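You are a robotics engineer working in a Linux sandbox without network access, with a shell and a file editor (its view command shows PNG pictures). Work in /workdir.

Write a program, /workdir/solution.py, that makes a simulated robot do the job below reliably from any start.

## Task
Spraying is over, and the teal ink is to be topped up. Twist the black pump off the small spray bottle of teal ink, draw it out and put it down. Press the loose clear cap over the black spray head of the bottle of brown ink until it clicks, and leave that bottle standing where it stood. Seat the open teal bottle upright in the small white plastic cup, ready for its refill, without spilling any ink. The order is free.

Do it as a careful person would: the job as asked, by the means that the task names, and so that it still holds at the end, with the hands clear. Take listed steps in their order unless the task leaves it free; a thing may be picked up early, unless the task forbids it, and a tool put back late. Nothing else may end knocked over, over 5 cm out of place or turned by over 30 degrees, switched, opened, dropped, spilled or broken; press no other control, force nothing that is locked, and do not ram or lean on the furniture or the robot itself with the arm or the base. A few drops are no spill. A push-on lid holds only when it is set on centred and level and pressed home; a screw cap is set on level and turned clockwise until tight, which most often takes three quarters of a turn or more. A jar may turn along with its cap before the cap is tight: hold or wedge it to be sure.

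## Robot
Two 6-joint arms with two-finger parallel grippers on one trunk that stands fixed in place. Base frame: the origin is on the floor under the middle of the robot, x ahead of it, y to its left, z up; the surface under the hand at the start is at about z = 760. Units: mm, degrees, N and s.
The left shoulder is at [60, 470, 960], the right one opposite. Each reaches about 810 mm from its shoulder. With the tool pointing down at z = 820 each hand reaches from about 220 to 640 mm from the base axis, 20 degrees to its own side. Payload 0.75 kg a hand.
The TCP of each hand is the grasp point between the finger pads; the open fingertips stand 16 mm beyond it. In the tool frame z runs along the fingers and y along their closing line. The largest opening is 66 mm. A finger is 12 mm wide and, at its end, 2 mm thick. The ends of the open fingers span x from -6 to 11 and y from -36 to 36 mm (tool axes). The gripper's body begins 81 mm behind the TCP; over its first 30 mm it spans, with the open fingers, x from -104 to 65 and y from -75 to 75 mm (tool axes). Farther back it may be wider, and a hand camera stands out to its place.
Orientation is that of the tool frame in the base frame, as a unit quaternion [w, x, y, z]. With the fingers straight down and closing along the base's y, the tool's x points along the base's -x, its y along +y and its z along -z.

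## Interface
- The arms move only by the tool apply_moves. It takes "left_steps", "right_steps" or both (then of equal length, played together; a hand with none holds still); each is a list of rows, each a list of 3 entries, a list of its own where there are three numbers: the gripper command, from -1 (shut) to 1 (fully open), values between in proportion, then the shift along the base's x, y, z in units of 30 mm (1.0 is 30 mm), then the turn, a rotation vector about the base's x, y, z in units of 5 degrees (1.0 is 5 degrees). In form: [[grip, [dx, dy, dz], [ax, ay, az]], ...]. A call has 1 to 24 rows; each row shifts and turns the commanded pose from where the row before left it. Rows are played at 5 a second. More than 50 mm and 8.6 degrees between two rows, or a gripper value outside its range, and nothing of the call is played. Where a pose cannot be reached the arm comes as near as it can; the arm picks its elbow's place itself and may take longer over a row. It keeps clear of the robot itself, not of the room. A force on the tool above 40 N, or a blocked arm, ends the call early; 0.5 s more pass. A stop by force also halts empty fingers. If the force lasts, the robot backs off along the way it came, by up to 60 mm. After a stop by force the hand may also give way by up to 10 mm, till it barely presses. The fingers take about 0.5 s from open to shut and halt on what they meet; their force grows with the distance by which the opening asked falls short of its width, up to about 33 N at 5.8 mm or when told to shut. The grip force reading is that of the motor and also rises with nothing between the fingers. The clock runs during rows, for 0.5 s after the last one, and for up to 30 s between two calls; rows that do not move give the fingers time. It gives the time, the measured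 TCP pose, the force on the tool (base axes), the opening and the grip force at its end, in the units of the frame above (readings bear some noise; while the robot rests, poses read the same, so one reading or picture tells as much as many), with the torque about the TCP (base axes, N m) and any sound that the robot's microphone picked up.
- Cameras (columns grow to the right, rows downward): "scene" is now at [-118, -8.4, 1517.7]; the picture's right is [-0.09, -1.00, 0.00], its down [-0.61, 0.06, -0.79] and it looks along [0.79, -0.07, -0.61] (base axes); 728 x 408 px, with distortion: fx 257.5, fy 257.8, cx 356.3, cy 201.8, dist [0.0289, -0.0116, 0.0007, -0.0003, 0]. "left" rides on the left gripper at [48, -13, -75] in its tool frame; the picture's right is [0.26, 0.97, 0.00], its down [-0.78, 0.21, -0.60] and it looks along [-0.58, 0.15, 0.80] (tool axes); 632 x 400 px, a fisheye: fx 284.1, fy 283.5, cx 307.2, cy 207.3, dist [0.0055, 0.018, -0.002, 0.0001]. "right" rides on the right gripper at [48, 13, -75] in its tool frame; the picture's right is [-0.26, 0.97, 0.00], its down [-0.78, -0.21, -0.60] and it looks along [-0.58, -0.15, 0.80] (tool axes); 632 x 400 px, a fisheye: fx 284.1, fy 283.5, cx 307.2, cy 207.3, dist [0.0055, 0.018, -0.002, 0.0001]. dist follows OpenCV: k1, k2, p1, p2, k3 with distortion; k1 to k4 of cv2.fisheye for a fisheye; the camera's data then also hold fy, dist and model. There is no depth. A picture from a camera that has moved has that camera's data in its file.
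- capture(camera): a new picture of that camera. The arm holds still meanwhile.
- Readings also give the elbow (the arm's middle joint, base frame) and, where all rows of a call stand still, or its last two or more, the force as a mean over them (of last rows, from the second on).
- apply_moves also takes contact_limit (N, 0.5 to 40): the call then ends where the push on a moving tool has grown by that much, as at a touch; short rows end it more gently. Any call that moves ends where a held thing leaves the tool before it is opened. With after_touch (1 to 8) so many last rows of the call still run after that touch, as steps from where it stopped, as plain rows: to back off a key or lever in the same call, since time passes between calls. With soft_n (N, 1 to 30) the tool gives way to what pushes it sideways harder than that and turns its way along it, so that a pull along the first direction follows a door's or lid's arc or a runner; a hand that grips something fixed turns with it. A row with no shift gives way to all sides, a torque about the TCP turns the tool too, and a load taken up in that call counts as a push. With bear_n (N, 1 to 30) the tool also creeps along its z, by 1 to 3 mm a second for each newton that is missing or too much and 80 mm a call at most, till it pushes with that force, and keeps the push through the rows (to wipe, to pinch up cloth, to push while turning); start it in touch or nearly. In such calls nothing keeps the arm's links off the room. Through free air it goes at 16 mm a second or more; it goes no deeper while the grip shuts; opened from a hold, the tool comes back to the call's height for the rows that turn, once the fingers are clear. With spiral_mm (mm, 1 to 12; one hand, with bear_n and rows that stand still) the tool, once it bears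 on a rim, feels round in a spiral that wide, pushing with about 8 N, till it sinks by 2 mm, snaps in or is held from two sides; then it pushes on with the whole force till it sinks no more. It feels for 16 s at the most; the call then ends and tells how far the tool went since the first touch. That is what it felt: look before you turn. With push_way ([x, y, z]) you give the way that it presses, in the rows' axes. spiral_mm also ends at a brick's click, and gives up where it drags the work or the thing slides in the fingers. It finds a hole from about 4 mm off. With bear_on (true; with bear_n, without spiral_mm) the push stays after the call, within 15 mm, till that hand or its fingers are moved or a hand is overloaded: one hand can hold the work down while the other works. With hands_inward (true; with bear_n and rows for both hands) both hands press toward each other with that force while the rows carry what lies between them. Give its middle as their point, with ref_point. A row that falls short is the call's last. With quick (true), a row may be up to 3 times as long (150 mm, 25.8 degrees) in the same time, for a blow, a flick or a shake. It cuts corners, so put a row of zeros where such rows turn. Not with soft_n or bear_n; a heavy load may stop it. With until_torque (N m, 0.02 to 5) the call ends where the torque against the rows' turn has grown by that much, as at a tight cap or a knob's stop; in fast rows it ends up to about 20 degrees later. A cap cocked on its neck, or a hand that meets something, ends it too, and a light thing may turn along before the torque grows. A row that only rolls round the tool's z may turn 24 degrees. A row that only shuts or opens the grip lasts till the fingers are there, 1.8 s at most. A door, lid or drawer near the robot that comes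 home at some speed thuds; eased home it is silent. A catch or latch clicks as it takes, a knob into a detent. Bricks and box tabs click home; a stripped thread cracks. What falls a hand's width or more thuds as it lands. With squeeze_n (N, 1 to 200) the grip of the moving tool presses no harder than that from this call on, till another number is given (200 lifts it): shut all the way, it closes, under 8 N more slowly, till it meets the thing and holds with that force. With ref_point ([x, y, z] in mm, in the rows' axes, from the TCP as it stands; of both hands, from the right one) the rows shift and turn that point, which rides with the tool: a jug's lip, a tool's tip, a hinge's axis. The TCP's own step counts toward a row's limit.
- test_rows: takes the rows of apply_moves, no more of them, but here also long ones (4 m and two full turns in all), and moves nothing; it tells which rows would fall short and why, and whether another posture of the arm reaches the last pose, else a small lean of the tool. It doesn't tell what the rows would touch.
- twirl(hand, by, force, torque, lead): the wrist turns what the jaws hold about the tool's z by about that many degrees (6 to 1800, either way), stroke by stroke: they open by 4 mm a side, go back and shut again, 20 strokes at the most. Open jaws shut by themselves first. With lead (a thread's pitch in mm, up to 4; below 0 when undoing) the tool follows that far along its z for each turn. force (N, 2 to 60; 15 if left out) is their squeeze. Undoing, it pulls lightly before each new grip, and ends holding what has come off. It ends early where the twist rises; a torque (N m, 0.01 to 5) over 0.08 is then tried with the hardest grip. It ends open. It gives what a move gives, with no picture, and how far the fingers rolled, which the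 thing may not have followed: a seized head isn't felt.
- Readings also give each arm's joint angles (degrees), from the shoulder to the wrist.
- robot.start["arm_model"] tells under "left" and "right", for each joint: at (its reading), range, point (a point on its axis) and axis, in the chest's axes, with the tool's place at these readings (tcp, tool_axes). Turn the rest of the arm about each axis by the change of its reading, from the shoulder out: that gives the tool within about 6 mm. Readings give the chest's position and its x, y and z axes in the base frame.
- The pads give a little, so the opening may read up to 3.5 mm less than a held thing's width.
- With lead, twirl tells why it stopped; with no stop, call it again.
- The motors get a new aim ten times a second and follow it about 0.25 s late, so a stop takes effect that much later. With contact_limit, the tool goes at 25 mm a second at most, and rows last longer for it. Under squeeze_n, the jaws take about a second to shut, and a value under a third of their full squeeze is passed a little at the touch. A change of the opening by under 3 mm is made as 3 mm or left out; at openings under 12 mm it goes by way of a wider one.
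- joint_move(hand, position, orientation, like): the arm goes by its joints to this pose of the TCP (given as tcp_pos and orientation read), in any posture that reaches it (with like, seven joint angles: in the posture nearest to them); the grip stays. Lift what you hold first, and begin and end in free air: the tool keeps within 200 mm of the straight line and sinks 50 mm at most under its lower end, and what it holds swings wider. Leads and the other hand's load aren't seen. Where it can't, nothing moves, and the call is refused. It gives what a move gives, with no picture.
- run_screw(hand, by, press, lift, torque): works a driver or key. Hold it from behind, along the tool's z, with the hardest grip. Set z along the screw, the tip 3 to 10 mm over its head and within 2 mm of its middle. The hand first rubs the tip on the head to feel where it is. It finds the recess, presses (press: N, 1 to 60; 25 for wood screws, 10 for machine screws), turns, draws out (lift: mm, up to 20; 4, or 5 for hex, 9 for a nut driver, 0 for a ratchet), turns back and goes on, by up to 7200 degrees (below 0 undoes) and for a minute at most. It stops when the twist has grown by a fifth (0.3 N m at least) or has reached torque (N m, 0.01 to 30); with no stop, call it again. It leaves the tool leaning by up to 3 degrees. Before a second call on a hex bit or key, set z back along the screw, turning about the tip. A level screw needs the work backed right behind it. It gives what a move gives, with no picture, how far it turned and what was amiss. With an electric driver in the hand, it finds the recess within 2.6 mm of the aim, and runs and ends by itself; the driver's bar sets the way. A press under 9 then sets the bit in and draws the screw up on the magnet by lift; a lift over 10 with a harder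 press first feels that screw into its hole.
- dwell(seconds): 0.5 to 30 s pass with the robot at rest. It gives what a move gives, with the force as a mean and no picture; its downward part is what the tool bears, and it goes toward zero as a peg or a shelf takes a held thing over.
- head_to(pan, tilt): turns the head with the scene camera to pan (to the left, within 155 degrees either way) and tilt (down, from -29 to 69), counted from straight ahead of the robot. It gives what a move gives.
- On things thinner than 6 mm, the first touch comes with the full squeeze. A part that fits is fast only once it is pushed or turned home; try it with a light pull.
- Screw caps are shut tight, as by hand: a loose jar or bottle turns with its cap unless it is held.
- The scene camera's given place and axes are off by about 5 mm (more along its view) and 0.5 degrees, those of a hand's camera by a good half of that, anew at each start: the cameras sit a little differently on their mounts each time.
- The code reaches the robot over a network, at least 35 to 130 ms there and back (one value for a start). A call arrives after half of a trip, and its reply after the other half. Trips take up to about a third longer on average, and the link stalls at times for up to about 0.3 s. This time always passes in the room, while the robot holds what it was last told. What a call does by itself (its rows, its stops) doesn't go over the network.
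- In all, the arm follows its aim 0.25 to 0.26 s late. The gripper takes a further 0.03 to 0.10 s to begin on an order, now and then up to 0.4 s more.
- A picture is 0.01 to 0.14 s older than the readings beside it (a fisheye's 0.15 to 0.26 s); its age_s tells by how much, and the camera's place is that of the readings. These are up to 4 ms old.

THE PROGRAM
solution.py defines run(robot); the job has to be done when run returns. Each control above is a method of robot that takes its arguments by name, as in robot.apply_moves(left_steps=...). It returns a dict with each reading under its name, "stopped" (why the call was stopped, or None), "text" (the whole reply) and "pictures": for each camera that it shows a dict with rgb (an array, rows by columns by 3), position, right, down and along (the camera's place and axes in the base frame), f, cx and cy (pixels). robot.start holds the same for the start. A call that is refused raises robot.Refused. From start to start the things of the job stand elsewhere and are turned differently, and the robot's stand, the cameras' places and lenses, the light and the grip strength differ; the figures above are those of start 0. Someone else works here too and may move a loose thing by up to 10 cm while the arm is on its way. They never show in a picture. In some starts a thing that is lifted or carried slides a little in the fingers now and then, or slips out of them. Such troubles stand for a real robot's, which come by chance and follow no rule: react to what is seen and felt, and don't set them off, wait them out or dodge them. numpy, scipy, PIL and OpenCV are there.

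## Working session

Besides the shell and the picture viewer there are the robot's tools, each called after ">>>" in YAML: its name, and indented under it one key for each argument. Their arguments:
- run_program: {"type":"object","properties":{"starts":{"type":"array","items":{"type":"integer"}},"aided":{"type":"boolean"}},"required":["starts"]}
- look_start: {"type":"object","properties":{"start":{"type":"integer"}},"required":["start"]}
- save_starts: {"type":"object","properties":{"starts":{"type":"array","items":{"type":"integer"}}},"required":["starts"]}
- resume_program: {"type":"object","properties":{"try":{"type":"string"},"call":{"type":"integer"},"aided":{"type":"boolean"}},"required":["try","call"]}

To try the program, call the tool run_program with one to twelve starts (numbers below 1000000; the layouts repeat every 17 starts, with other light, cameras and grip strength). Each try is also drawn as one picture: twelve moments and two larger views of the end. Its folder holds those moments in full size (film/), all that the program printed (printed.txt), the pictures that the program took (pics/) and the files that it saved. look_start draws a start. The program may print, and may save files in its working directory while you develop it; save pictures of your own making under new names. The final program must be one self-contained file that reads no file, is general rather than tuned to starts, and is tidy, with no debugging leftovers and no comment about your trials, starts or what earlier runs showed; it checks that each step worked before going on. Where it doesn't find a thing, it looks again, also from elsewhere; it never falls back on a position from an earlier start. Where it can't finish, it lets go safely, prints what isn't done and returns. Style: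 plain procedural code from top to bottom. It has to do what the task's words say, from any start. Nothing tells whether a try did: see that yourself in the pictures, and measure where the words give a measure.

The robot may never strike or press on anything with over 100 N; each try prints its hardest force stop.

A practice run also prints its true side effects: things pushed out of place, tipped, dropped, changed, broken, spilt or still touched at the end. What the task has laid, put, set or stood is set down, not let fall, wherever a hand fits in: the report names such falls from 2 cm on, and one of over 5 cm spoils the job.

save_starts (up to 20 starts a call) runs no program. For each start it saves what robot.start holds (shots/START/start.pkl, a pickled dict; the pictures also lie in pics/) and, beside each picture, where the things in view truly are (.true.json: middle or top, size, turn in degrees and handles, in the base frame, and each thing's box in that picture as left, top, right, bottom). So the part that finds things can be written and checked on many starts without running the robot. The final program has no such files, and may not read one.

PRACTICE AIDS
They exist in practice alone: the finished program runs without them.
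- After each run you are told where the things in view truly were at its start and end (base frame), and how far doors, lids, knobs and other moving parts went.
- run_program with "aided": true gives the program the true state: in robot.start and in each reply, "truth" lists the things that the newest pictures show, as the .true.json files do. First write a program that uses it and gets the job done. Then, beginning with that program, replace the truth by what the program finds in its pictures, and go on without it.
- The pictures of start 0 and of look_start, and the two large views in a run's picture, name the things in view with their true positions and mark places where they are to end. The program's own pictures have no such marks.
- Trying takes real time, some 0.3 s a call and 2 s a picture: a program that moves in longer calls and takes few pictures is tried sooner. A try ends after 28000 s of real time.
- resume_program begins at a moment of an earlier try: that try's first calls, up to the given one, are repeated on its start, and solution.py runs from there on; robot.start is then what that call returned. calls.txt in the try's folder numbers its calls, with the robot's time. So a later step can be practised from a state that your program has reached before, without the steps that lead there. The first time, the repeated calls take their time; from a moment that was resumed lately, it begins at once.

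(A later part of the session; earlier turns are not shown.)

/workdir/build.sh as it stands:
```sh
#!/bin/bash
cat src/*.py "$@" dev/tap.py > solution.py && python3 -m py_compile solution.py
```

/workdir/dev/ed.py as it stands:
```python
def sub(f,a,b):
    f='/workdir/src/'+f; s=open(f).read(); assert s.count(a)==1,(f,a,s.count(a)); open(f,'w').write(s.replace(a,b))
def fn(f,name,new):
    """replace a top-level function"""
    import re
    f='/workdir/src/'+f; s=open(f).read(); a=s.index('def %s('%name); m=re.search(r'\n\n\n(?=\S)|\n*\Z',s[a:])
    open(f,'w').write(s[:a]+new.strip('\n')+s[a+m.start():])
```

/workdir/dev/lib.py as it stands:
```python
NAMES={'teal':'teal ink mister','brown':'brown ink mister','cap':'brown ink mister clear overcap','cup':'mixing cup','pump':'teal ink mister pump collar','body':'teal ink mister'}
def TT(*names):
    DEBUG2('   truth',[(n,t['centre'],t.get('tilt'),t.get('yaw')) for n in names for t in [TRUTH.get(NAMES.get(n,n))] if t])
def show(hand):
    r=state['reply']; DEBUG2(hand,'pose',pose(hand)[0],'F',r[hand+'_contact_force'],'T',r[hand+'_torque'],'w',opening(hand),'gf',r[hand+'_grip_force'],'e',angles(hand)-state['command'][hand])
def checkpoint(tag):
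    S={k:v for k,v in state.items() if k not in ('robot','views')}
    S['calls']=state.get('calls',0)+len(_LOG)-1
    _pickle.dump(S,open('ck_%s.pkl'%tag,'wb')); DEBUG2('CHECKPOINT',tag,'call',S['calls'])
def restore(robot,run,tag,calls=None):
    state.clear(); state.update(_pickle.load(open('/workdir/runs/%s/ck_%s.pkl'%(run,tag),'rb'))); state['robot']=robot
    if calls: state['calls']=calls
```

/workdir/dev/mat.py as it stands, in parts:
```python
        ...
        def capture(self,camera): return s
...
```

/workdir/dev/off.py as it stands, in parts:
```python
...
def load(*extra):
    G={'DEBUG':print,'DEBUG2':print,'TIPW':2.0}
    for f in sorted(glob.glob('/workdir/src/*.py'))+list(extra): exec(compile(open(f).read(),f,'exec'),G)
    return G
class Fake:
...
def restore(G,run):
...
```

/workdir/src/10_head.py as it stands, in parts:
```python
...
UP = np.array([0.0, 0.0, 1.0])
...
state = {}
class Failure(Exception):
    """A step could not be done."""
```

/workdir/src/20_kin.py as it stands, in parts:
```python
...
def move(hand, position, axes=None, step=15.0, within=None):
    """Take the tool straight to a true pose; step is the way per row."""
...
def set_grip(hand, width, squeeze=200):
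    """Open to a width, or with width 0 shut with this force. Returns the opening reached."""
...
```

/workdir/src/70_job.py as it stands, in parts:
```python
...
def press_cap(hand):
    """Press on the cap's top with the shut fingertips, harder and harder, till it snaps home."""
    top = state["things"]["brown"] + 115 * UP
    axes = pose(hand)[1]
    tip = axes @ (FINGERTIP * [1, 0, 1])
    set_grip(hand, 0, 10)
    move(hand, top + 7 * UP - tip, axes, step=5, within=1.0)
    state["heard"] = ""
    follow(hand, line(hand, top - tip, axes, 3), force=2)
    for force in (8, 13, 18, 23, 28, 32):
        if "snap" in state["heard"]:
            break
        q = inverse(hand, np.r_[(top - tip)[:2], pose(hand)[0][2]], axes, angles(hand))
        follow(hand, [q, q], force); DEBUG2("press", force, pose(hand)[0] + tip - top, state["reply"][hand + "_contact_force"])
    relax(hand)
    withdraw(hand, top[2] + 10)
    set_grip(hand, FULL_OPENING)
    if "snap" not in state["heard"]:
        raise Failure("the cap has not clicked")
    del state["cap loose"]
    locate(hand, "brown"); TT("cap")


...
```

>>> run_program:
  starts: [329,346,363,325]
  aided: true

```text
start 329: the program ran to its end; ended at 551 s after 459 calls; force stops 0; side effects: none; picture: runs/040_start329/film.png
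truly, at the start (base frame, mm): teal ink mister middle [686.0, 474.0, 797.0], turned -45.0 degrees; brown ink mister pump collar middle [580.0, 580.0, 806.0], turned -45.0 degrees; mixing cup top [387.0, 762.0, 764.0], turned -15.0 degrees; brown ink mister clear overcap middle [445.0, 587.0, 775.0], turned -45.0 degrees; brown ink mister spray head middle [580.0, 580.0, 859.0], slid to -0.0 (shut 0.0, open 5.0); brown ink mister middle [580.0, 580.0, 797.0], turned -45.0 degrees; teal ink mister spray head middle [686.0, 474.0, 859.0], slid to -0.0 (shut 0.0, open 5.0); teal ink mister clear overcap middle [686.0, 474.0, 856.0], turned -45.0 degrees; teal ink mister pump collar middle [686.0, 474.0, 806.0], turned -45.0 degrees; mixing cup middle [387.0, 762.0, 788.0], turned -15.0 degrees
truly, at the end (base frame, mm): teal ink mister middle [390.0, 766.0, 801.0], turned 7.0 degrees; brown ink mister pump collar middle [580.0, 580.0, 806.0], turned -45.0 degrees; mixing cup top [388.0, 763.0, 764.0], turned -15.0 degrees; mixing cup middle [388.0, 763.0, 788.0], turned -15.0 degrees; brown ink mister clear overcap middle [580.0, 580.0, 856.0], turned -59.0 degrees
truly, parts that move: brown ink mister spray head slides from 0 (shut) to 5 (open) mm: -0 at the start, -0 to -0 on the way, -0 at the end; teal ink mister spray head slides from 0 (shut) to 5 (open) mm: -0 at the start, -0 to -0 on the way, -0 at the end
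[66 #69] matches {'left': 2665, 'right': 32}
[98 #91] matches {'left': 2577, 'right': 1204}
[169 #139] over [ 0.47  0.17 96.09]
[196 #167]   TEXT apply_moves ['heard: snap']
[545 #455] seated [1.06 1.27 4.  ] 1.2230711619981363
The job is done.
cpu 47.571763676

start 346: the program ran to its end; ended at 535 s after 438 calls; force stops 0; side effects: none; picture: runs/040_start346/film.png
truly, at the start (base frame, mm): teal ink mister middle [686.0, 474.0, 797.0], turned -45.0 degrees; brown ink mister pump collar middle [580.0, 580.0, 806.0], turned -45.0 degrees; mixing cup top [387.0, 762.0, 764.0], turned -15.0 degrees; brown ink mister spray head middle [580.0, 580.0, 859.0], slid to -0.0 (shut 0.0, open 5.0); brown ink mister clear overcap middle [445.0, 587.0, 775.0], turned -45.0 degrees; teal ink mister spray head middle [686.0, 474.0, 859.0], slid to -0.0 (shut 0.0, open 5.0); teal ink mister clear overcap middle [686.0, 474.0, 856.0], turned -45.0 degrees; brown ink mister middle [580.0, 580.0, 797.0], turned -45.0 degrees; teal ink mister pump collar middle [686.0, 474.0, 806.0], turned -45.0 degrees
truly, at the end (base frame, mm): teal ink mister middle [389.0, 766.0, 801.0], turned 31.0 degrees; brown ink mister pump collar middle [580.0, 580.0, 806.0], turned -45.0 degrees; mixing cup top [388.0, 762.0, 764.0], turned -15.0 degrees; mixing cup middle [388.0, 762.0, 788.0], turned -15.0 degrees
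truly, parts that move: brown ink mister spray head slides from 0 (shut) to 5 (open) mm: -0 at the start, -0 to -0 on the way, -0 at the end; teal ink mister spray head slides from 0 (shut) to 5 (open) mm: -0 at the start, -0 to -0 on the way, -0 at the end
[66 #69] matches {'left': 2487, 'right': 55}
[96 #91] matches {'left': 2462, 'right': 1246}
[183 #157] over [-0.66 -0.42 99.68]
[209 #184]   TEXT apply_moves ['heard: snap']
[529 #434] seated [0.81 1.43 4.  ] 1.0843293903528985
The job is done.
cpu 49.522596409

start 363: the program ran to its end; ended at 512 s after 418 calls; force stops 0; side effects: none; picture: runs/040_start363/film.png
truly, at the start (base frame, mm): teal ink mister middle [686.0, 474.0, 797.0], turned -45.0 degrees; brown ink mister pump collar middle [580.0, 580.0, 806.0], turned -45.0 degrees; mixing cup top [387.0, 762.0, 764.0], turned -15.0 degrees; brown ink mister spray head middle [580.0, 580.0, 859.0], slid to -0.0 (shut 0.0, open 5.0); brown ink mister clear overcap middle [445.0, 587.0, 775.0], turned -45.0 degrees; brown ink mister middle [580.0, 580.0, 797.0], turned -45.0 degrees; teal ink mister spray head middle [686.0, 474.0, 859.0], slid to -0.0 (shut 0.0, open 5.0)
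truly, at the end (base frame, mm): teal ink mister middle [391.0, 765.0, 801.0], turned 6.0 degrees; brown ink mister pump collar middle [580.0, 580.0, 806.0], turned -45.0 degrees; mixing cup top [388.0, 763.0, 764.0], turned -15.0 degrees; mixing cup middle [388.0, 763.0, 788.0], turned -15.0 degrees
truly, parts that move: brown ink mister spray head slides from 0 (shut) to 5 (open) mm: -0 at the start, -0 to -0 on the way, -0 at the end; teal ink mister spray head slides from 0 (shut) to 5 (open) mm: -0 at the start, -0 to -0 on the way, -0 at the end
[64 #69] matches {'left': 2624, 'right': 90}
[94 #91] matches {'left': 2639, 'right': 1519}
[172 #146] over [-0.17 -0.15 97.82]
[202 #178]   TEXT apply_moves ['heard: snap']
[506 #414] seated [2.94 1.71 4.  ] 1.1332189462402937
The job is done.
cpu 50.049701995

start 325: the program ran to its end; ended at 581 s after 512 calls; force stops 0; side effects: none; picture: runs/040_start325/film.png
truly, at the start (base frame, mm): teal ink mister middle [420.0, -150.0, 797.0], turned -90.0 degrees; brown ink mister pump collar middle [420.0, 0.0, 806.0], turned -90.0 degrees; mixing cup top [418.0, 222.0, 764.0], turned 7.0 degrees; teal ink mister spray head middle [420.0, -150.0, 859.0], slid to -0.0 (shut 0.0, open 5.0); teal ink mister clear overcap middle [420.0, -150.0, 856.0], turned -90.0 degrees; teal ink mister pump collar middle [420.0, -150.0, 806.0], turned -90.0 degrees; mixing cup middle [418.0, 222.0, 788.0], turned 7.0 degrees; brown ink mister spray head middle [420.0, 0.0, 859.0], slid to -0.0 (shut 0.0, open 5.0); brown ink mister clear overcap middle [330.0, 100.0, 775.0], turned -90.0 degrees; brown ink mister middle [420.0, 0.0, 797.0], turned -90.0 degrees; filigree diamond ornament middle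 [651.0, 153.0, 763.0], turned -90.0 degrees; keyhole ornament middle [668.0, 185.0, 763.0], turned -90.0 degrees; paper violet middle [558.0, 442.0, 789.0], turned -90.0 degrees; acanthus leaf ornament middle [682.0, 222.0, 764.0], turned -90.0 degrees; paint-stained paper sheet middle [684.0, 180.0, 762.0], its own corners [[532.0, 280.0, 761.0], [540.0, 70.0, 761.0], [828.0, 86.0, 778.0], [829.0, 290.0, 765.0]], 100% lying open; scroll ornament middle [700.0, 142.0, 763.0], turned -90.0 degrees
truly, at the end (base frame, mm): teal ink mister middle [420.0, 222.0, 801.0], turned 2.0 degrees; brown ink mister pump collar middle [421.0, -1.0, 806.0], turned -90.0 degrees; mixing cup top [419.0, 221.0, 764.0], turned 7.0 degrees; teal ink mister pump collar middle [326.0, 288.0, 775.0], turned -22.0 degrees; teal ink mister clear overcap middle [355.0, 329.0, 773.0], turned -22.0 degrees; teal ink mister spray head middle [357.0, 331.0, 773.0], slid to -0.0 (shut 0.0, open 5.0); mixing cup middle [419.0, 221.0, 788.0], turned 7.0 degrees; felt wax dauber middle [550.0, -380.0, 793.0], turned -90.0 degrees; paper violet middle [558.0, 442.0, 789.0], turned -90.0 degrees; brown ink mister spray head middle [421.0, -1.0, 859.0], slid to -0.0 (shut 0.0, open 5.0); brown ink mister clear overcap middle [421.0, -1.0, 856.0], turned -89.0 degrees; paper violet middle [556.0, 498.0, 789.0], turned -90.0 degrees
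truly, parts that move: teal ink mister spray head slides from 0 (shut) to 5 (open) mm: -0 at the start, -0 to -0 on the way, -0 at the end; brown ink mister spray head slides from 0 (shut) to 5 (open) mm: -0 at the start, -0 to -0 on the way, -0 at the end
[66 #69] matches {'left': 4003, 'right': 3365}
[134 #111] over [ 0.99 -1.42 97.88]
[164 #141]   TEXT apply_moves ['heard: snap']
The teal has slid in the fingers; taking it afresh.
[575 #508] seated [ 3.24 -2.16  4.  ] 1.06810277789074
The job is done.
cpu 37.25928071
```

```bash
cd /workdir && grep -a -B6 -A8 "press 8" runs/040_start325/fine.txt | cut -c1-260; for d in runs/040_* runs/035_* runs/032_* runs/031_*; do echo -n "$d: "; grep -a " press " $d/fine.txt | sed 's/.*press //; s/\] \[.*/]/' | tr '\n' ' '; echo; done
```

```text
[147 #127] set [ 0.72 -1.01 88.56] [-0.01  0.01  1.  ]
[147 #127]    truth [('cap', [421.0, -1.0, 864.0], 1, -89.0), ('brown', [420.0, 0.0, 797.0], 0, -90.0)]
[153 #132]    moved left [ 0.5 -1.3  2.6]
[158 #134]    settle left [ 0.7 -1.8 -0. ] 0.18 [-0.    0.48 -0.87  0.19  0.42 -0.13]
[158 #135]    settle left [-0.2  0.6 -0.3] 0.42 [-0.11  0.12 -0.23  0.29  0.44 -0.33]
[159 #136]    moved left [-0.2  1.  -0.6]
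[162 #138] press 8 [ 0.23 -0.06  6.26] [-14.0, 18.0, 7.5]
[162 #139] press 13 [ 0.87 -1.21  6.  ] [11.7, -15.3, 24.3]
[164 #140] press 18 [-0.51  0.71  0.18] [-12.3, 15.3, 15.6]
[164 #141]   TEXT apply_moves ['heard: snap']
[164 #141] press 23 [ 0.54 -0.82 -1.1 ] [0.7, -1.6, 31.2]
[168 #144]    moved left [ 0.1 -0.7  3. ]
[170 #147] locate brown [420.27   4.03 760.  ] [ 0.18 -0.56  0.  ] 1.21
[170 #147]    truth [('brown', [421.0, -1.0, 797.0], 0, -90.0)]
[170 #147]    truth [('cap', [421.0, -1.0, 856.0], 0, -89.0)]
runs/040_start325: 8 [ 0.23 -0.06  6.26] 13 [ 0.87 -1.21  6.  ] 18 [-0.51  0.71  0.18] 23 [ 0.54 -0.82 -1.1 ] 
runs/040_start329: 8 [-0.69 -0.09  2.7 ] 13 [-0.42 -0.34 -1.47] 18 [ 1.5   0.56 -2.63] 
runs/040_start346: 8 [-0.49  0.18  0.54] 13 [ 0.52  0.07 -1.88] 18 [ 2.02  0.1  -3.27] 
runs/040_start363: 8 [0.11 0.32 2.75] 13 [-0.68  0.34 -0.73] 18 [ 0.61  0.57 -2.75] 
runs/035_start204: 8 [ 0.21 -0.72 -1.7 ] 13 [ 0.8  -0.71 -2.07] 18 [ 0.78 -0.33 -3.21] 
runs/035_start205: 8 [0.36 0.5  2.74] 13 [-0.54  0.13 -0.24] 18 [-0.68  1.14 -2.25] 
runs/035_start210: 8 [1.16 0.71 4.12] 13 [-1.03 -0.69 -1.38] 18 [ 1.24  0.31 -2.66] 
runs/035_start211: 8 [ 0.96 -0.31  3.4 ] 13 [-1.69 -0.44 -1.91] 18 [ 0.75 -1.46 -1.81] 23 [ 0.15 -1.   -3.15] 
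runs/035_start6: 8 [-0.32  0.38  1.22] 13 [-0.3   0.33 -1.46] 18 [-0.44  0.43 -2.69] 
runs/032_start207: 8 [ 0.4  -0.35  2.39] 13 [1.46 0.65 2.55] 18 [1.51 0.68 2.3 ] 23 [1.75 0.65 2.31] 28 [2.15 0.48 2.27] 32 [2.03 0.83 2.28] 8 [0.95 0.18 4.45] 13 [1.44 0.69 0.89] 18 [ 2.14  1.03 -1.21] 23 [ 1.77  0.56 -2.25] 
runs/032_start209: 8 [0.36 0.87 1.42] 13 [ 0.79  0.02 -0.59] 18 [ 1.06 -0.77 -2.36] 
runs/032_start213: 8 [ 0.76 -1.22  2.63] 13 [ 0.67  1.49 -3.1 ] 18 [ 2.42 -0.   -4.43] 
runs/032_start216: 8 [-0.2  -0.58  3.62] 13 [ 0.21 -1.22  0.23] 18 [-0.09 -0.74 -0.8 ] 
runs/032_start217: 8 [-0.77  0.35 -0.79] 13 [-0.88 -0.4  -2.92] 
runs/032_start218: 8 [-0.19 -0.87  3.69] 13 [ 0.82 -0.9   0.49] 18 [ 1.5  -1.51 -0.89] 
runs/031_start100: 8 [0.49 1.18 4.07] 13 [ 0.67 -0.49 -0.2 ] 18 [ 0.61  1.16 -1.53] 23 [ 1.01  0.5  -2.67] 
runs/031_start101: 8 [ 0.64 -0.51  0.33] 13 [-0.37 -0.52 -3.05] 
runs/031_start102: 8 [ 0.58 -0.93  2.2 ] 13 [ 0.67  0.08 -0.97] 18 [ 1.39 -1.28 -1.91] 
runs/031_start104: 8 [0.16 1.15 0.84] 13 [ 0.2  -1.5  -0.89] 18 [ 0.12  0.1  -2.19] 
runs/031_start106: 8 [ 0.61 -0.51 -0.06] 13 [ 1.19 -1.43 -2.12] 18 [ 0.52 -1.02 -3.04] 
runs/031_start108: 8 [-0.33 -0.11  3.28] 13 [-0.47 -0.2  -0.09] 18 [ 0.07  0.04 -2.14] 
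```

```bash
cd /workdir/dev && cat > when.py <<'E'
from off import *
import json, cv2
G=load(); L,views,truth=restore(G,'/workdir/runs/040_start325'); st=G['state']
off=st['offset']
for f in sorted(glob.glob('/workdir/runs/039_start325/pics/*t.json')):
    n=int(f.split('/')[-1][:3]); cam=f.split('_')[-1][:-5]
    if n<85 or n>330: continue
    p=json.load(open(f)); p['rgb']=cv2.imread(f[:-4]+'png')[...,::-1]
    pl,ax=G['given_place'](p); mp,ma=st['mount'][cam]
    A=ax@ma.T; P=pl-A@mp
    st['offset']={h:np.zeros(6) for h in off}
    q=G['posture'](cam,P,A)[0]; st['offset']=off
    if q is None: continue
    v={'camera':cam,'picture':p,'grey':p['rgb'].astype(np.float32).mean(2),'q':q,'opening':40}
    v['place']=G['camera_place'](v,off,st['camera_fix'])
    foot,_,s=G['fit_shape']([v],G['SHAPES']['brown'],np.array([422.,0,760]))
    print(n,cam,foot,round(s,2))
E
python3 when.py; grep -a "locate brown" ../runs/040_start325/fine.txt
```

```text
88 left [421.03   2.97 760.  ] 1.5
93 left [426.26  -3.13 760.  ] 0.88
99 left [424.01  -0.64 760.  ] 1.13
104 left [420.23   3.94 760.  ] 1.33
109 left [419.47   4.39 760.  ] 1.14
113 left [419.53   4.46 760.  ] 1.17
117 left [419.47   4.41 760.  ] 1.28
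130 left [419.06   4.71 760.  ] 1.32
171 left [425.74  -1.69 760.  ] 1.16
184 right [423.06   1.06 760.  ] 0.0
193 right [422.   0. 760.] 0.0
199 right [422.   0. 760.] 0.0
203 right [422.   0. 760.] 0.0
208 right [425.53  -1.29 760.  ] 0.06
285 right [421.99   4.33 760.  ] 0.02
295 left [425.54  -2.25 760.  ] 0.09
299 left [422.   0. 760.] 0.0
305 left [422.47  -2.16 760.  ] 0.0
309 left [427.01  -2.23 760.  ] 0.56
314 left [426.47  -3.84 760.  ] -0.01
318 left [426.8   -3.95 760.  ] -0.02
324 right [422.   0. 760.] 0.0
329 right [422.   0. 760.] 0.0
[124 #98] locate brown [419.52   4.6  760.  ] [-0.42  1.03  0.  ] 1.22
[127 #102] locate brown [420.08   4.59 760.  ] [ 0.57 -0.01  0.  ] 1.27
[170 #147] locate brown [420.27   4.03 760.  ] [ 0.18 -0.56  0.  ] 1.21
```

```bash
cd /workdir && cat > solution.py <<'E'
def run(robot):
    r = robot.capture(camera="left")
    print(robot.start["left_tcp_pos"], robot.start["left_contact_force"], robot.start["left_grip_width"])
    for t in r.get("truth") or []:
        if t["name"].startswith("brown") and "centre" in t:
            print(t["name"], t["centre"], t.get("tilt"))
E
```

```text
(no output)
```

>>> resume_program:
  try: "039_start325"
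  call: 129
  aided: true

```text
start 325: the program ran to its end; ended at 153 s after 1 calls; force stops 0; side effects: none; picture: runs/041_start325/film.png
truly, at the start (base frame, mm): teal ink mister middle [420.0, -150.0, 797.0], turned -90.0 degrees; brown ink mister pump collar middle [420.0, 0.0, 806.0], turned -90.0 degrees; mixing cup top [418.0, 222.0, 764.0], turned 7.0 degrees; teal ink mister spray head middle [420.0, -150.0, 859.0], slid to -0.0 (shut 0.0, open 5.0); teal ink mister clear overcap middle [420.0, -150.0, 856.0], turned -90.0 degrees; teal ink mister pump collar middle [420.0, -150.0, 806.0], turned -90.0 degrees; mixing cup middle [418.0, 222.0, 788.0], turned 7.0 degrees; brown ink mister spray head middle [420.0, 0.0, 859.0], slid to -0.0 (shut 0.0, open 5.0); brown ink mister clear overcap middle [330.0, 100.0, 775.0], turned -90.0 degrees; brown ink mister middle [420.0, 0.0, 797.0], turned -90.0 degrees; filigree diamond ornament middle [651.0, 153.0, 763.0], turned -90.0 degrees; keyhole ornament middle [668.0, 185.0, 763.0], turned -90.0 degrees; paper violet middle [558.0, 442.0, 789.0], turned -90.0 degrees; acanthus leaf ornament middle [682.0, 222.0, 764.0], turned -90.0 degrees; paint-stained paper sheet middle [684.0, 180.0, 762.0], its own corners [[532.0, 280.0, 761.0], [540.0, 70.0, 761.0], [828.0, 86.0, 778.0], [829.0, 290.0, 765.0]], 100% lying open; scroll ornament middle [700.0, 142.0, 763.0], turned -90.0 degrees
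truly, at the end (base frame, mm): teal ink mister middle [420.0, -150.0, 797.0], turned -90.0 degrees; brown ink mister pump collar middle [420.0, 0.0, 806.0], turned -90.0 degrees; mixing cup top [418.0, 222.0, 764.0], turned 7.0 degrees; brown ink mister clear overcap middle [421.0, -1.0, 864.0], turned -88.0 degrees; brown ink mister spray head middle [420.0, 0.0, 859.0], slid to -0.0 (shut 0.0, open 5.0); brown ink mister middle [420.0, 0.0, 797.0], turned -90.0 degrees; teal ink mister spray head middle [420.0, -150.0, 859.0], slid to -0.0 (shut 0.0, open 5.0); teal ink mister clear overcap middle [420.0, -150.0, 856.0], turned -90.0 degrees; teal ink mister pump collar middle [420.0, -150.0, 806.0], turned -90.0 degrees; mixing cup middle [418.0, 222.0, 788.0], turned 7.0 degrees; filigree diamond ornament middle [651.0, 153.0, 763.0], turned -90.0 degrees; keyhole ornament middle [668.0, 185.0, 763.0], turned -90.0 degrees; scroll ornament middle [700.0, 142.0, 763.0], turned -90.0 degrees; silicone craft mat middle [725.0, 90.0, 760.0], turned -90.0 degrees; paint-stained paper sheet middle [684.0, 180.0, 762.0], its own corners [[532.0, 280.0, 761.0], [540.0, 70.0, 761.0], [828.0, 86.0, 778.0], [829.0, 290.0, 765.0]], 100% lying open; acanthus leaf ornament middle [682.0, 222.0, 764.0], turned -90.0 degrees
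truly, parts that move: teal ink mister spray head slides from 0 (shut) to 5 (open) mm: -0 at the start, -0 to -0 on the way, -0 at the end; brown ink mister spray head slides from 0 (shut) to 5 (open) mm: -0 at the start, -0 to -0 on the way, -0 at the end
[420.3, -2.0, 900.5] [13.5, -15.5, 3.1] 35.5
brown ink mister pump collar [420.0, 0.0, 806.0] 0
brown ink mister clear overcap [421.0, -1.0, 864.0] 0
brown ink mister spray head [420.0, 0.0, 859.0] None
brown ink mister [420.0, 0.0, 797.0] 0
```

>>> resume_program:
  try: "039_start325"
  call: 139
  aided: true

```text
start 325: the program ran to its end; ended at 163 s after 1 calls; force stops 0; side effects: brown mister overcap is still touched; picture: runs/042_start325/film.png
truly, at the start (base frame, mm): teal ink mister middle [420.0, -150.0, 797.0], turned -90.0 degrees; brown ink mister pump collar middle [420.0, 0.0, 806.0], turned -90.0 degrees; mixing cup top [418.0, 222.0, 764.0], turned 7.0 degrees; teal ink mister spray head middle [420.0, -150.0, 859.0], slid to -0.0 (shut 0.0, open 5.0); teal ink mister clear overcap middle [420.0, -150.0, 856.0], turned -90.0 degrees; teal ink mister pump collar middle [420.0, -150.0, 806.0], turned -90.0 degrees; mixing cup middle [418.0, 222.0, 788.0], turned 7.0 degrees; brown ink mister spray head middle [420.0, 0.0, 859.0], slid to -0.0 (shut 0.0, open 5.0); brown ink mister clear overcap middle [330.0, 100.0, 775.0], turned -90.0 degrees; brown ink mister middle [420.0, 0.0, 797.0], turned -90.0 degrees; filigree diamond ornament middle [651.0, 153.0, 763.0], turned -90.0 degrees; keyhole ornament middle [668.0, 185.0, 763.0], turned -90.0 degrees; paper violet middle [558.0, 442.0, 789.0], turned -90.0 degrees; acanthus leaf ornament middle [682.0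, 222.0, 764.0], turned -90.0 degrees; paint-stained paper sheet middle [684.0, 180.0, 762.0], its own corners [[532.0, 280.0, 761.0], [540.0, 70.0, 761.0], [828.0, 86.0, 778.0], [829.0, 290.0, 765.0]], 100% lying open; scroll ornament middle [700.0, 142.0, 763.0], turned -90.0 degrees
truly, at the end (base frame, mm): teal ink mister middle [420.0, -150.0, 797.0], turned -90.0 degrees; brown ink mister pump collar middle [421.0, -1.0, 807.0], turned -90.0 degrees; mixing cup top [418.0, 222.0, 764.0], turned 7.0 degrees; brown ink mister clear overcap middle [423.0, -3.0, 864.0], turned -79.0 degrees; brown ink mister spray head middle [421.0, -1.0, 859.0], slid to -0.0 (shut 0.0, open 5.0); brown ink mister middle [421.0, -1.0, 797.0], turned -90.0 degrees; teal ink mister spray head middle [420.0, -150.0, 859.0], slid to -0.0 (shut 0.0, open 5.0); teal ink mister clear overcap middle [420.0, -150.0, 856.0], turned -90.0 degrees; teal ink mister pump collar middle [420.0, -150.0, 806.0], turned -90.0 degrees; mixing cup middle [418.0, 222.0, 788.0], turned 7.0 degrees; filigree diamond ornament middle [651.0, 153.0, 763.0], turned -90.0 degrees; keyhole ornament middle [668.0, 185.0, 763.0], turned -90.0 degrees; scroll ornament middle [700.0, 142.0, 763.0], turned -90.0 degrees; silicone craft mat middle [725.0, 90.0, 760.0], turned -90.0 degrees; paint-stained paper sheet middle [684.0, 180.0, 762.0], its own corners [[532.0, 280.0, 761.0], [540.0, 70.0, 761.0], [828.0, 86.0, 778.0], [829.0, 290.0, 765.0]], 100% lying open; acanthus leaf ornament middle [682.0, 222.0, 764.0], turned -90.0 degrees
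truly, parts that move: teal ink mister spray head slides from 0 (shut) to 5 (open) mm: -0 at the start, -0 to -0 on the way, -0 at the end; brown ink mister spray head slides from 0 (shut) to 5 (open) mm: -0 at the start, -0 to -0 on the way, -0 at the end
[422.0, -4.6, 899.2] [2.8, -2.2, -0.9] 21.8
brown ink mister pump collar [421.0, -1.0, 807.0] 1
brown ink mister clear overcap [423.0, -3.0, 864.0] 1
brown ink mister spray head [421.0, -1.0, 859.0] None
brown ink mister [421.0, -1.0, 797.0] 1
```

>>> resume_program:
  try: "039_start325"
  call: 144
  aided: true

```text
start 325: the program ran to its end; ended at 168 s after 1 calls; force stops 0; side effects: brown mister overcap is still touched; picture: runs/043_start325/film.png
truly, at the start (base frame, mm): teal ink mister middle [420.0, -150.0, 797.0], turned -90.0 degrees; brown ink mister pump collar middle [420.0, 0.0, 806.0], turned -90.0 degrees; mixing cup top [418.0, 222.0, 764.0], turned 7.0 degrees; teal ink mister spray head middle [420.0, -150.0, 859.0], slid to -0.0 (shut 0.0, open 5.0); teal ink mister clear overcap middle [420.0, -150.0, 856.0], turned -90.0 degrees; teal ink mister pump collar middle [420.0, -150.0, 806.0], turned -90.0 degrees; mixing cup middle [418.0, 222.0, 788.0], turned 7.0 degrees; brown ink mister spray head middle [420.0, 0.0, 859.0], slid to -0.0 (shut 0.0, open 5.0); brown ink mister clear overcap middle [330.0, 100.0, 775.0], turned -90.0 degrees; brown ink mister middle [420.0, 0.0, 797.0], turned -90.0 degrees; filigree diamond ornament middle [651.0, 153.0, 763.0], turned -90.0 degrees; keyhole ornament middle [668.0, 185.0, 763.0], turned -90.0 degrees; paper violet middle [558.0, 442.0, 789.0], turned -90.0 degrees; acanthus leaf ornament middle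 [682.0, 222.0, 764.0], turned -90.0 degrees; paint-stained paper sheet middle [684.0, 180.0, 762.0], its own corners [[532.0, 280.0, 761.0], [540.0, 70.0, 761.0], [828.0, 86.0, 778.0], [829.0, 290.0, 765.0]], 100% lying open; scroll ornament middle [700.0, 142.0, 763.0], turned -90.0 degrees
truly, at the end (base frame, mm): teal ink mister middle [420.0, -150.0, 797.0], turned -90.0 degrees; brown ink mister pump collar middle [425.0, -6.0, 809.0], turned -90.0 degrees; mixing cup top [418.0, 222.0, 764.0], turned 7.0 degrees; brown ink mister spray head middle [425.0, -6.0, 861.0], slid to -0.0 (shut 0.0, open 5.0); brown ink mister clear overcap middle [425.0, -6.0, 859.0], turned -79.0 degrees; brown ink mister middle [425.0, -5.0, 800.0], turned -90.0 degrees; teal ink mister spray head middle [420.0, -150.0, 859.0], slid to -0.0 (shut 0.0, open 5.0); teal ink mister clear overcap middle [420.0, -150.0, 856.0], turned -90.0 degrees; teal ink mister pump collar middle [420.0, -150.0, 806.0], turned -90.0 degrees; mixing cup middle [418.0, 222.0, 788.0], turned 7.0 degrees; filigree diamond ornament middle [651.0, 153.0, 763.0], turned -90.0 degrees; keyhole ornament middle [668.0, 185.0, 763.0], turned -90.0 degrees; scroll ornament middle [700.0, 142.0, 763.0], turned -90.0 degrees; silicone craft mat middle [725.0, 90.0, 760.0], turned -90.0 degrees; paint-stained paper sheet middle [684.0, 180.0, 762.0], its own corners [[532.0, 280.0, 761.0], [540.0, 70.0, 761.0], [828.0, 86.0, 778.0], [829.0, 290.0, 765.0]], 100% lying open; acanthus leaf ornament middle [682.0, 222.0, 764.0], turned -90.0 degrees
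truly, parts that move: teal ink mister spray head slides from 0 (shut) to 5 (open) mm: -0 at the start, -0 to -0 on the way, -0 at the end; brown ink mister spray head slides from 0 (shut) to 5 (open) mm: -0 at the start, -0 to -0 on the way, -0 at the end
[423.8, -7.6, 893.2] [-13.9, 18.8, -3.4] 21.8
brown ink mister pump collar [425.0, -5.0, 809.0] 1
brown ink mister spray head [425.0, -6.0, 861.0] None
brown ink mister clear overcap [425.0, -6.0, 859.0] 1
brown ink mister [425.0, -5.0, 800.0] 1
```

```bash
cd /workdir/dev && cat > margin.py <<'E'
from off import *
G=load()
for run in sorted(glob.glob('/workdir/runs/03[1-5]_*')+glob.glob('/workdir/runs/040_*')):
    try:
        L=pickle.load(open(run+'/log.pkl','rb')); S=pickle.load(open(run+'/state.pkl','rb'))
    except Exception as e: continue
    st=G['state']; G['begin'](Fake(L[0][2])); st['offset']=S['offset']
    for i,(n,k,o) in enumerate(L):
        if k.get('squeeze_n')==10:
            h='left' if 'left_steps' in k else 'right'; st['reply']=o
            p,a=G['pose'](h); tip=p+a@(G['FINGERTIP']*[1,0,1])
            print(run[-13:],h,'opening',o[h+'_grip_width'],'tip above cap top %.1f'%(tip[2]-879.5),'tilt %.0f'%G['angle_between'](a[:,2],-G['UP']))
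    del L
E
python3 margin.py; grep -n "withdraw(" ../src/*.py
```

```text
/031_start100 right opening 0.0 tip above cap top 1.6 tilt 37
/031_start101 left opening 0.6 tip above cap top 7.1 tilt 15
/031_start102 left opening 0.0 tip above cap top 3.6 tilt 17
/031_start104 left opening 0.0 tip above cap top 3.0 tilt 16
/031_start106 left opening 0.0 tip above cap top 4.2 tilt 16
/031_start108 left opening 0.4 tip above cap top 5.6 tilt 6
/032_start207 right opening 22.0 tip above cap top -0.8 tilt 42
/032_start207 right opening 0.0 tip above cap top 3.6 tilt 37
/032_start209 left opening 0.0 tip above cap top 7.4 tilt 1
/032_start213 left opening 0.0 tip above cap top 3.7 tilt 25
/032_start216 left opening 0.0 tip above cap top 5.9 tilt 21
/032_start217 left opening 0.7 tip above cap top 5.3 tilt 6
/032_start218 left opening 0.0 tip above cap top 5.7 tilt 16
/035_start204 left opening 0.0 tip above cap top 5.7 tilt 16
/035_start205 left opening 0.0 tip above cap top 7.1 tilt 15
/035_start210 left opening 0.0 tip above cap top 7.7 tilt 7
/035_start211 left opening 0.0 tip above cap top 3.1 tilt 22
ns/035_start6 left opening 0.0 tip above cap top 6.1 tilt 6
/040_start325 left opening 0.0 tip above cap top 2.5 tilt 16
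/040_start329 left opening 0.0 tip above cap top 7.6 tilt 6
/040_start346 left opening 0.0 tip above cap top 7.2 tilt 7
/040_start363 left opening 0.3 tip above cap top 9.6 tilt 6
../src/60_take.py:110:def withdraw(hand, top):
../src/60_take.py:190:    withdraw(hand, TABLE + BULK[name][1])
../src/70_job.py:32:            return withdraw(hand, aim[2] + 119)
../src/70_job.py:51:    withdraw(hand, top[2] + 10)
../src/80_teal.py:263:        withdraw("left", TABLE + 85)
```

```bash
cd /workdir/dev && python3 - <<'E'
from ed import *
sub('70_job.py','''    set_grip(hand, 0, 10)
    move(hand, top + 7 * UP - tip, axes, step=5, within=1.0)
''','''    move(hand, top + 17 * UP - tip, axes, step=5, within=2.0)
    if set_grip(hand, 0, 10) > 8:
        set_grip(hand, 36)
        raise Failure("the fingers have caught the cap instead of shutting above it")
    move(hand, top + 9 * UP - tip, axes, step=5, within=1.0)
''')
E
cd .. && ./build.sh dev/lib.py
```

```text
(no output)
```

>>> run_program:
  starts: [207,325,100,343,213]
  aided: true

```text
start 207: the program ran to its end; ended at 498 s after 424 calls; force stops 0; side effects: none; picture: runs/044_start207/film.png
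truly, at the start (base frame, mm): teal ink mister middle [520.0, -150.0, 797.0], turned -90.0 degrees; brown ink mister pump collar middle [520.0, 0.0, 806.0], turned -90.0 degrees; mixing cup top [473.0, 182.0, 764.0], turned -40.0 degrees; teal ink mister spray head middle [520.0, -150.0, 859.0], slid to -0.0 (shut 0.0, open 5.0); teal ink mister clear overcap middle [520.0, -150.0, 856.0], turned -90.0 degrees; teal ink mister pump collar middle [520.0, -150.0, 806.0], turned -90.0 degrees; brown ink mister spray head middle [520.0, 0.0, 859.0], slid to -0.0 (shut 0.0, open 5.0); brown ink mister clear overcap middle [430.0, 100.0, 775.0], turned -90.0 degrees; mixing cup middle [473.0, 182.0, 788.0], turned -40.0 degrees; brown ink mister middle [520.0, 0.0, 797.0], turned -90.0 degrees
truly, at the end (base frame, mm): teal ink mister middle [476.0, 181.0, 801.0], turned -24.0 degrees; brown ink mister pump collar middle [520.0, 0.0, 806.0], turned -90.0 degrees; mixing cup top [475.0, 181.0, 764.0], turned -40.0 degrees; teal ink mister pump collar middle [415.0, 290.0, 775.0], turned 145.0 degrees; teal ink mister clear overcap middle [436.0, 335.0, 773.0], turned 145.0 degrees; teal ink mister spray head middle [437.0, 337.0, 772.0], slid to -0.0 (shut 0.0, open 5.0); mixing cup middle [475.0, 181.0, 788.0], turned -40.0 degrees
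truly, parts that move: teal ink mister spray head slides from 0 (shut) to 5 (open) mm: -0 at the start, -0 to -0 on the way, -0 at the end; brown ink mister spray head slides from 0 (shut) to 5 (open) mm: -0 at the start, -0 to -0 on the way, -0 at the end
[65 #69] matches {'left': 3640, 'right': 3047}
[151 #137] over [ 0.34  0.52 98.81]
[174 #159]   TEXT apply_moves ['heard: snap']
[492 #420] seated [ 2.6  -2.39  4.  ] 0.9729079759180853
The job is done.
cpu 32.144941826

start 325: the program ran to its end; ended at 503 s after 430 calls; force stops 0; side effects: none; picture: runs/044_start325/film.png
truly, at the start (base frame, mm): teal ink mister middle [420.0, -150.0, 797.0], turned -90.0 degrees; brown ink mister pump collar middle [420.0, 0.0, 806.0], turned -90.0 degrees; mixing cup top [418.0, 222.0, 764.0], turned 7.0 degrees; teal ink mister spray head middle [420.0, -150.0, 859.0], slid to -0.0 (shut 0.0, open 5.0); teal ink mister clear overcap middle [420.0, -150.0, 856.0], turned -90.0 degrees; teal ink mister pump collar middle [420.0, -150.0, 806.0], turned -90.0 degrees; mixing cup middle [418.0, 222.0, 788.0], turned 7.0 degrees; brown ink mister spray head middle [420.0, 0.0, 859.0], slid to -0.0 (shut 0.0, open 5.0); brown ink mister clear overcap middle [330.0, 100.0, 775.0], turned -90.0 degrees; brown ink mister middle [420.0, 0.0, 797.0], turned -90.0 degrees; filigree diamond ornament middle [651.0, 153.0, 763.0], turned -90.0 degrees; keyhole ornament middle [668.0, 185.0, 763.0], turned -90.0 degrees; paper violet middle [558.0, 442.0, 789.0], turned -90.0 degrees; acanthus leaf ornament middle [682.0, 222.0, 764.0], turned -90.0 degrees; paint-stained paper sheet middle [684.0, 180.0, 762.0], its own corners [[532.0, 280.0, 761.0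], [540.0, 70.0, 761.0], [828.0, 86.0, 778.0], [829.0, 290.0, 765.0]], 100% lying open; scroll ornament middle [700.0, 142.0, 763.0], turned -90.0 degrees
truly, at the end (base frame, mm): teal ink mister middle [421.0, 221.0, 801.0], turned -34.0 degrees; brown ink mister pump collar middle [420.0, 0.0, 806.0], turned -91.0 degrees; mixing cup top [416.0, 224.0, 764.0], turned 7.0 degrees; teal ink mister pump collar middle [317.0, 282.0, 775.0], turned 132.0 degrees; teal ink mister clear overcap middle [345.0, 323.0, 773.0], turned 132.0 degrees; teal ink mister spray head middle [347.0, 325.0, 773.0], slid to -0.0 (shut 0.0, open 5.0); mixing cup middle [416.0, 224.0, 788.0], turned 7.0 degrees; felt wax dauber middle [550.0, -380.0, 793.0], turned -90.0 degrees; paper violet middle [558.0, 442.0, 789.0], turned -90.0 degrees; brown ink mister spray head middle [420.0, 0.0, 859.0], slid to -0.0 (shut 0.0, open 5.0); brown ink mister clear overcap middle [420.0, 0.0, 856.0], turned -88.0 degrees; paper violet middle [556.0, 498.0, 789.0], turned -90.0 degrees
truly, parts that move: teal ink mister spray head slides from 0 (shut) to 5 (open) mm: -0 at the start, -0 to -0 on the way, -0 at the end; brown ink mister spray head slides from 0 (shut) to 5 (open) mm: -0 at the start, -0 to -0 on the way, -0 at the end
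[66 #69] matches {'left': 4052, 'right': 3449}
[147 #131] over [ 0.76 -0.21 99.42]
[170 #153]   TEXT apply_moves ['heard: snap']
[497 #426] seated [ 5.7  -2.65  4.  ] 0.9611782254120055
The job is done.
cpu 30.420012498

start 100: the program ran to its end; ended at 463 s after 394 calls; force stops 0; side effects: none; picture: runs/044_start100/film.png
truly, at the start (base frame, mm): teal ink mister middle [470.0, -150.0, 797.0], turned -90.0 degrees; brown ink mister pump collar middle [470.0, 0.0, 806.0], turned -90.0 degrees; mixing cup top [398.0, 206.0, 764.0], turned 92.0 degrees; teal ink mister spray head middle [470.0, -150.0, 859.0], slid to -0.0 (shut 0.0, open 5.0); teal ink mister clear overcap middle [470.0, -150.0, 856.0], turned -90.0 degrees; mixing cup middle [398.0, 206.0, 788.0], turned 92.0 degrees; teal ink mister pump collar middle [470.0, -150.0, 806.0], turned -90.0 degrees; brown ink mister clear overcap middle [380.0, 100.0, 775.0], turned -90.0 degrees; brown ink mister spray head middle [470.0, 0.0, 859.0], slid to -0.0 (shut 0.0, open 5.0); brown ink mister middle [470.0, 0.0, 797.0], turned -90.0 degrees; filigree diamond ornament middle [701.0, 153.0, 763.0], turned -90.0 degrees; paper violet middle [608.0, 442.0, 789.0], turned -90.0 degrees; keyhole ornament middle [718.0, 185.0, 763.0], turned -90.0 degrees; acanthus leaf ornament middle [732.0, 222.0, 764.0], turned -90.0 degrees; felt wax dauber middle [600.0, -380.0, 793.0], turned -90.0 degrees; paint-stained paper sheet middle [734.0, 180.0, 762.0], its own corners [[582.0, 280.0, 761.0], [590.0, 70.0, 761.0], [878.0, 86.0, 778.0], [879.0, 291.0, 765.0]], 100% lying open
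truly, at the end (base frame, mm): teal ink mister middle [402.0, 205.0, 801.0], turned -29.0 degrees; brown ink mister pump collar middle [470.0, 0.0, 806.0], turned -90.0 degrees; mixing cup top [399.0, 205.0, 764.0], turned 92.0 degrees; teal ink mister pump collar middle [361.0, 318.0, 775.0], turned 141.0 degrees; teal ink mister clear overcap middle [382.0, 363.0, 773.0], turned 141.0 degrees; teal ink mister spray head middle [383.0, 365.0, 773.0], slid to -0.0 (shut 0.0, open 5.0); mixing cup middle [399.0, 205.0, 788.0], turned 92.0 degrees; felt wax dauber middle [600.0, -380.0, 793.0], turned -90.0 degrees; paper violet middle [608.0, 442.0, 789.0], turned -90.0 degrees
truly, parts that move: teal ink mister spray head slides from 0 (shut) to 5 (open) mm: -0 at the start, -0 to -0 on the way, -0 at the end; brown ink mister spray head slides from 0 (shut) to 5 (open) mm: -0 at the start, -0 to -0 on the way, -0 at the end
[64 #69] matches {'left': 3811, 'right': 3424}
[137 #122] over [ 0.36  0.02 96.51]
[161 #145]   TEXT apply_moves ['heard: snap']
[458 #390] seated [0.97 0.3  4.  ] 1.046338634579476
The job is done.
cpu 31.381887423

start 343: the program ran to its end; ended at 488 s after 407 calls; force stops 0; side effects: none; picture: runs/044_start343/film.png
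truly, at the start (base frame, mm): teal ink mister middle [520.0, -150.0, 797.0], turned -90.0 degrees; brown ink mister pump collar middle [520.0, 0.0, 806.0], turned -90.0 degrees; mixing cup top [473.0, 182.0, 764.0], turned -40.0 degrees; brown ink mister clear overcap middle [430.0, 100.0, 775.0], turned -90.0 degrees; mixing cup middle [473.0, 182.0, 788.0], turned -40.0 degrees; brown ink mister spray head middle [520.0, 0.0, 859.0], slid to -0.0 (shut 0.0, open 5.0); teal ink mister spray head middle [520.0, -150.0, 859.0], slid to -0.0 (shut 0.0, open 5.0); teal ink mister clear overcap middle [520.0, -150.0, 856.0], turned -90.0 degrees; teal ink mister pump collar middle [520.0, -150.0, 806.0], turned -90.0 degrees; brown ink mister middle [520.0, 0.0, 797.0], turned -90.0 degrees
truly, at the end (base frame, mm): teal ink mister middle [477.0, 180.0, 801.0], turned -27.0 degrees; brown ink mister pump collar middle [520.0, 0.0, 806.0], turned -90.0 degrees; mixing cup top [473.0, 182.0, 764.0], turned -40.0 degrees; teal ink mister pump collar middle [421.0, 292.0, 775.0], turned 142.0 degrees; teal ink mister clear overcap middle [442.0, 337.0, 773.0], turned 142.0 degrees; teal ink mister spray head middle [443.0, 339.0, 773.0], slid to -0.0 (shut 0.0, open 5.0); mixing cup middle [473.0, 182.0, 788.0], turned -40.0 degrees
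truly, parts that move: brown ink mister spray head slides from 0 (shut) to 5 (open) mm: -0 at the start, -0 to -0 on the way, -0 at the end; teal ink mister spray head slides from 0 (shut) to 5 (open) mm: -0 at the start, -0 to -0 on the way, -0 at the end
[66 #69] matches {'left': 3612, 'right': 3195}
[137 #117] over [ 0.2   0.15 95.27]
[156 #135]   TEXT apply_moves ['heard: snap']
[482 #403] seated [ 2.15 -0.99  4.  ] 1.0341401711034626
The job is done.
cpu 32.403877829

start 213: the program ran to its end; ended at 507 s after 426 calls; force stops 0; side effects: none; picture: runs/044_start213/film.png
truly, at the start (base frame, mm): teal ink mister middle [470.0, -150.0, 797.0], turned -90.0 degrees; brown ink mister pump collar middle [470.0, 0.0, 806.0], turned -90.0 degrees; mixing cup top [449.0, 177.0, 764.0], turned -34.0 degrees; teal ink mister spray head middle [470.0, -150.0, 859.0], slid to -0.0 (shut 0.0, open 5.0); teal ink mister clear overcap middle [470.0, -150.0, 856.0], turned -90.0 degrees; teal ink mister pump collar middle [470.0, -150.0, 806.0], turned -90.0 degrees; brown ink mister spray head middle [470.0, 0.0, 859.0], slid to -0.0 (shut 0.0, open 5.0); brown ink mister clear overcap middle [380.0, 100.0, 775.0], turned -90.0 degrees; mixing cup middle [449.0, 177.0, 788.0], turned -34.0 degrees; brown ink mister middle [470.0, 0.0, 797.0], turned -90.0 degrees
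truly, at the end (base frame, mm): teal ink mister middle [449.0, 177.0, 801.0], turned -10.0 degrees; brown ink mister pump collar middle [470.0, 0.0, 806.0], turned -90.0 degrees; mixing cup top [449.0, 177.0, 764.0], turned -37.0 degrees; teal ink mister pump collar middle [376.0, 280.0, 775.0], turned 147.0 degrees; teal ink mister clear overcap middle [400.0, 323.0, 773.0], turned 147.0 degrees; teal ink mister spray head middle [401.0, 326.0, 773.0], slid to -0.0 (shut 0.0, open 5.0); mixing cup middle [449.0, 177.0, 788.0], turned -37.0 degrees; felt wax dauber middle [600.0, -380.0, 793.0], turned -90.0 degrees; paper violet middle [608.0, 442.0, 789.0], turned -90.0 degrees
truly, parts that move: teal ink mister spray head slides from 0 (shut) to 5 (open) mm: -0 at the start, -0 to -0 on the way, -0 at the end; brown ink mister spray head slides from 0 (shut) to 5 (open) mm: -0 at the start, -0 to -0 on the way, -0 at the end
[67 #69] matches {'left': 3661, 'right': 3237}
[139 #118] over [-0.48 -1.24 99.1 ]
[172 #152]   TEXT apply_moves ['heard: snap']
[500 #422] seated [ 3.76 -1.03  4.  ] 0.9124267878867448
The job is done.
cpu 31.953234644
```

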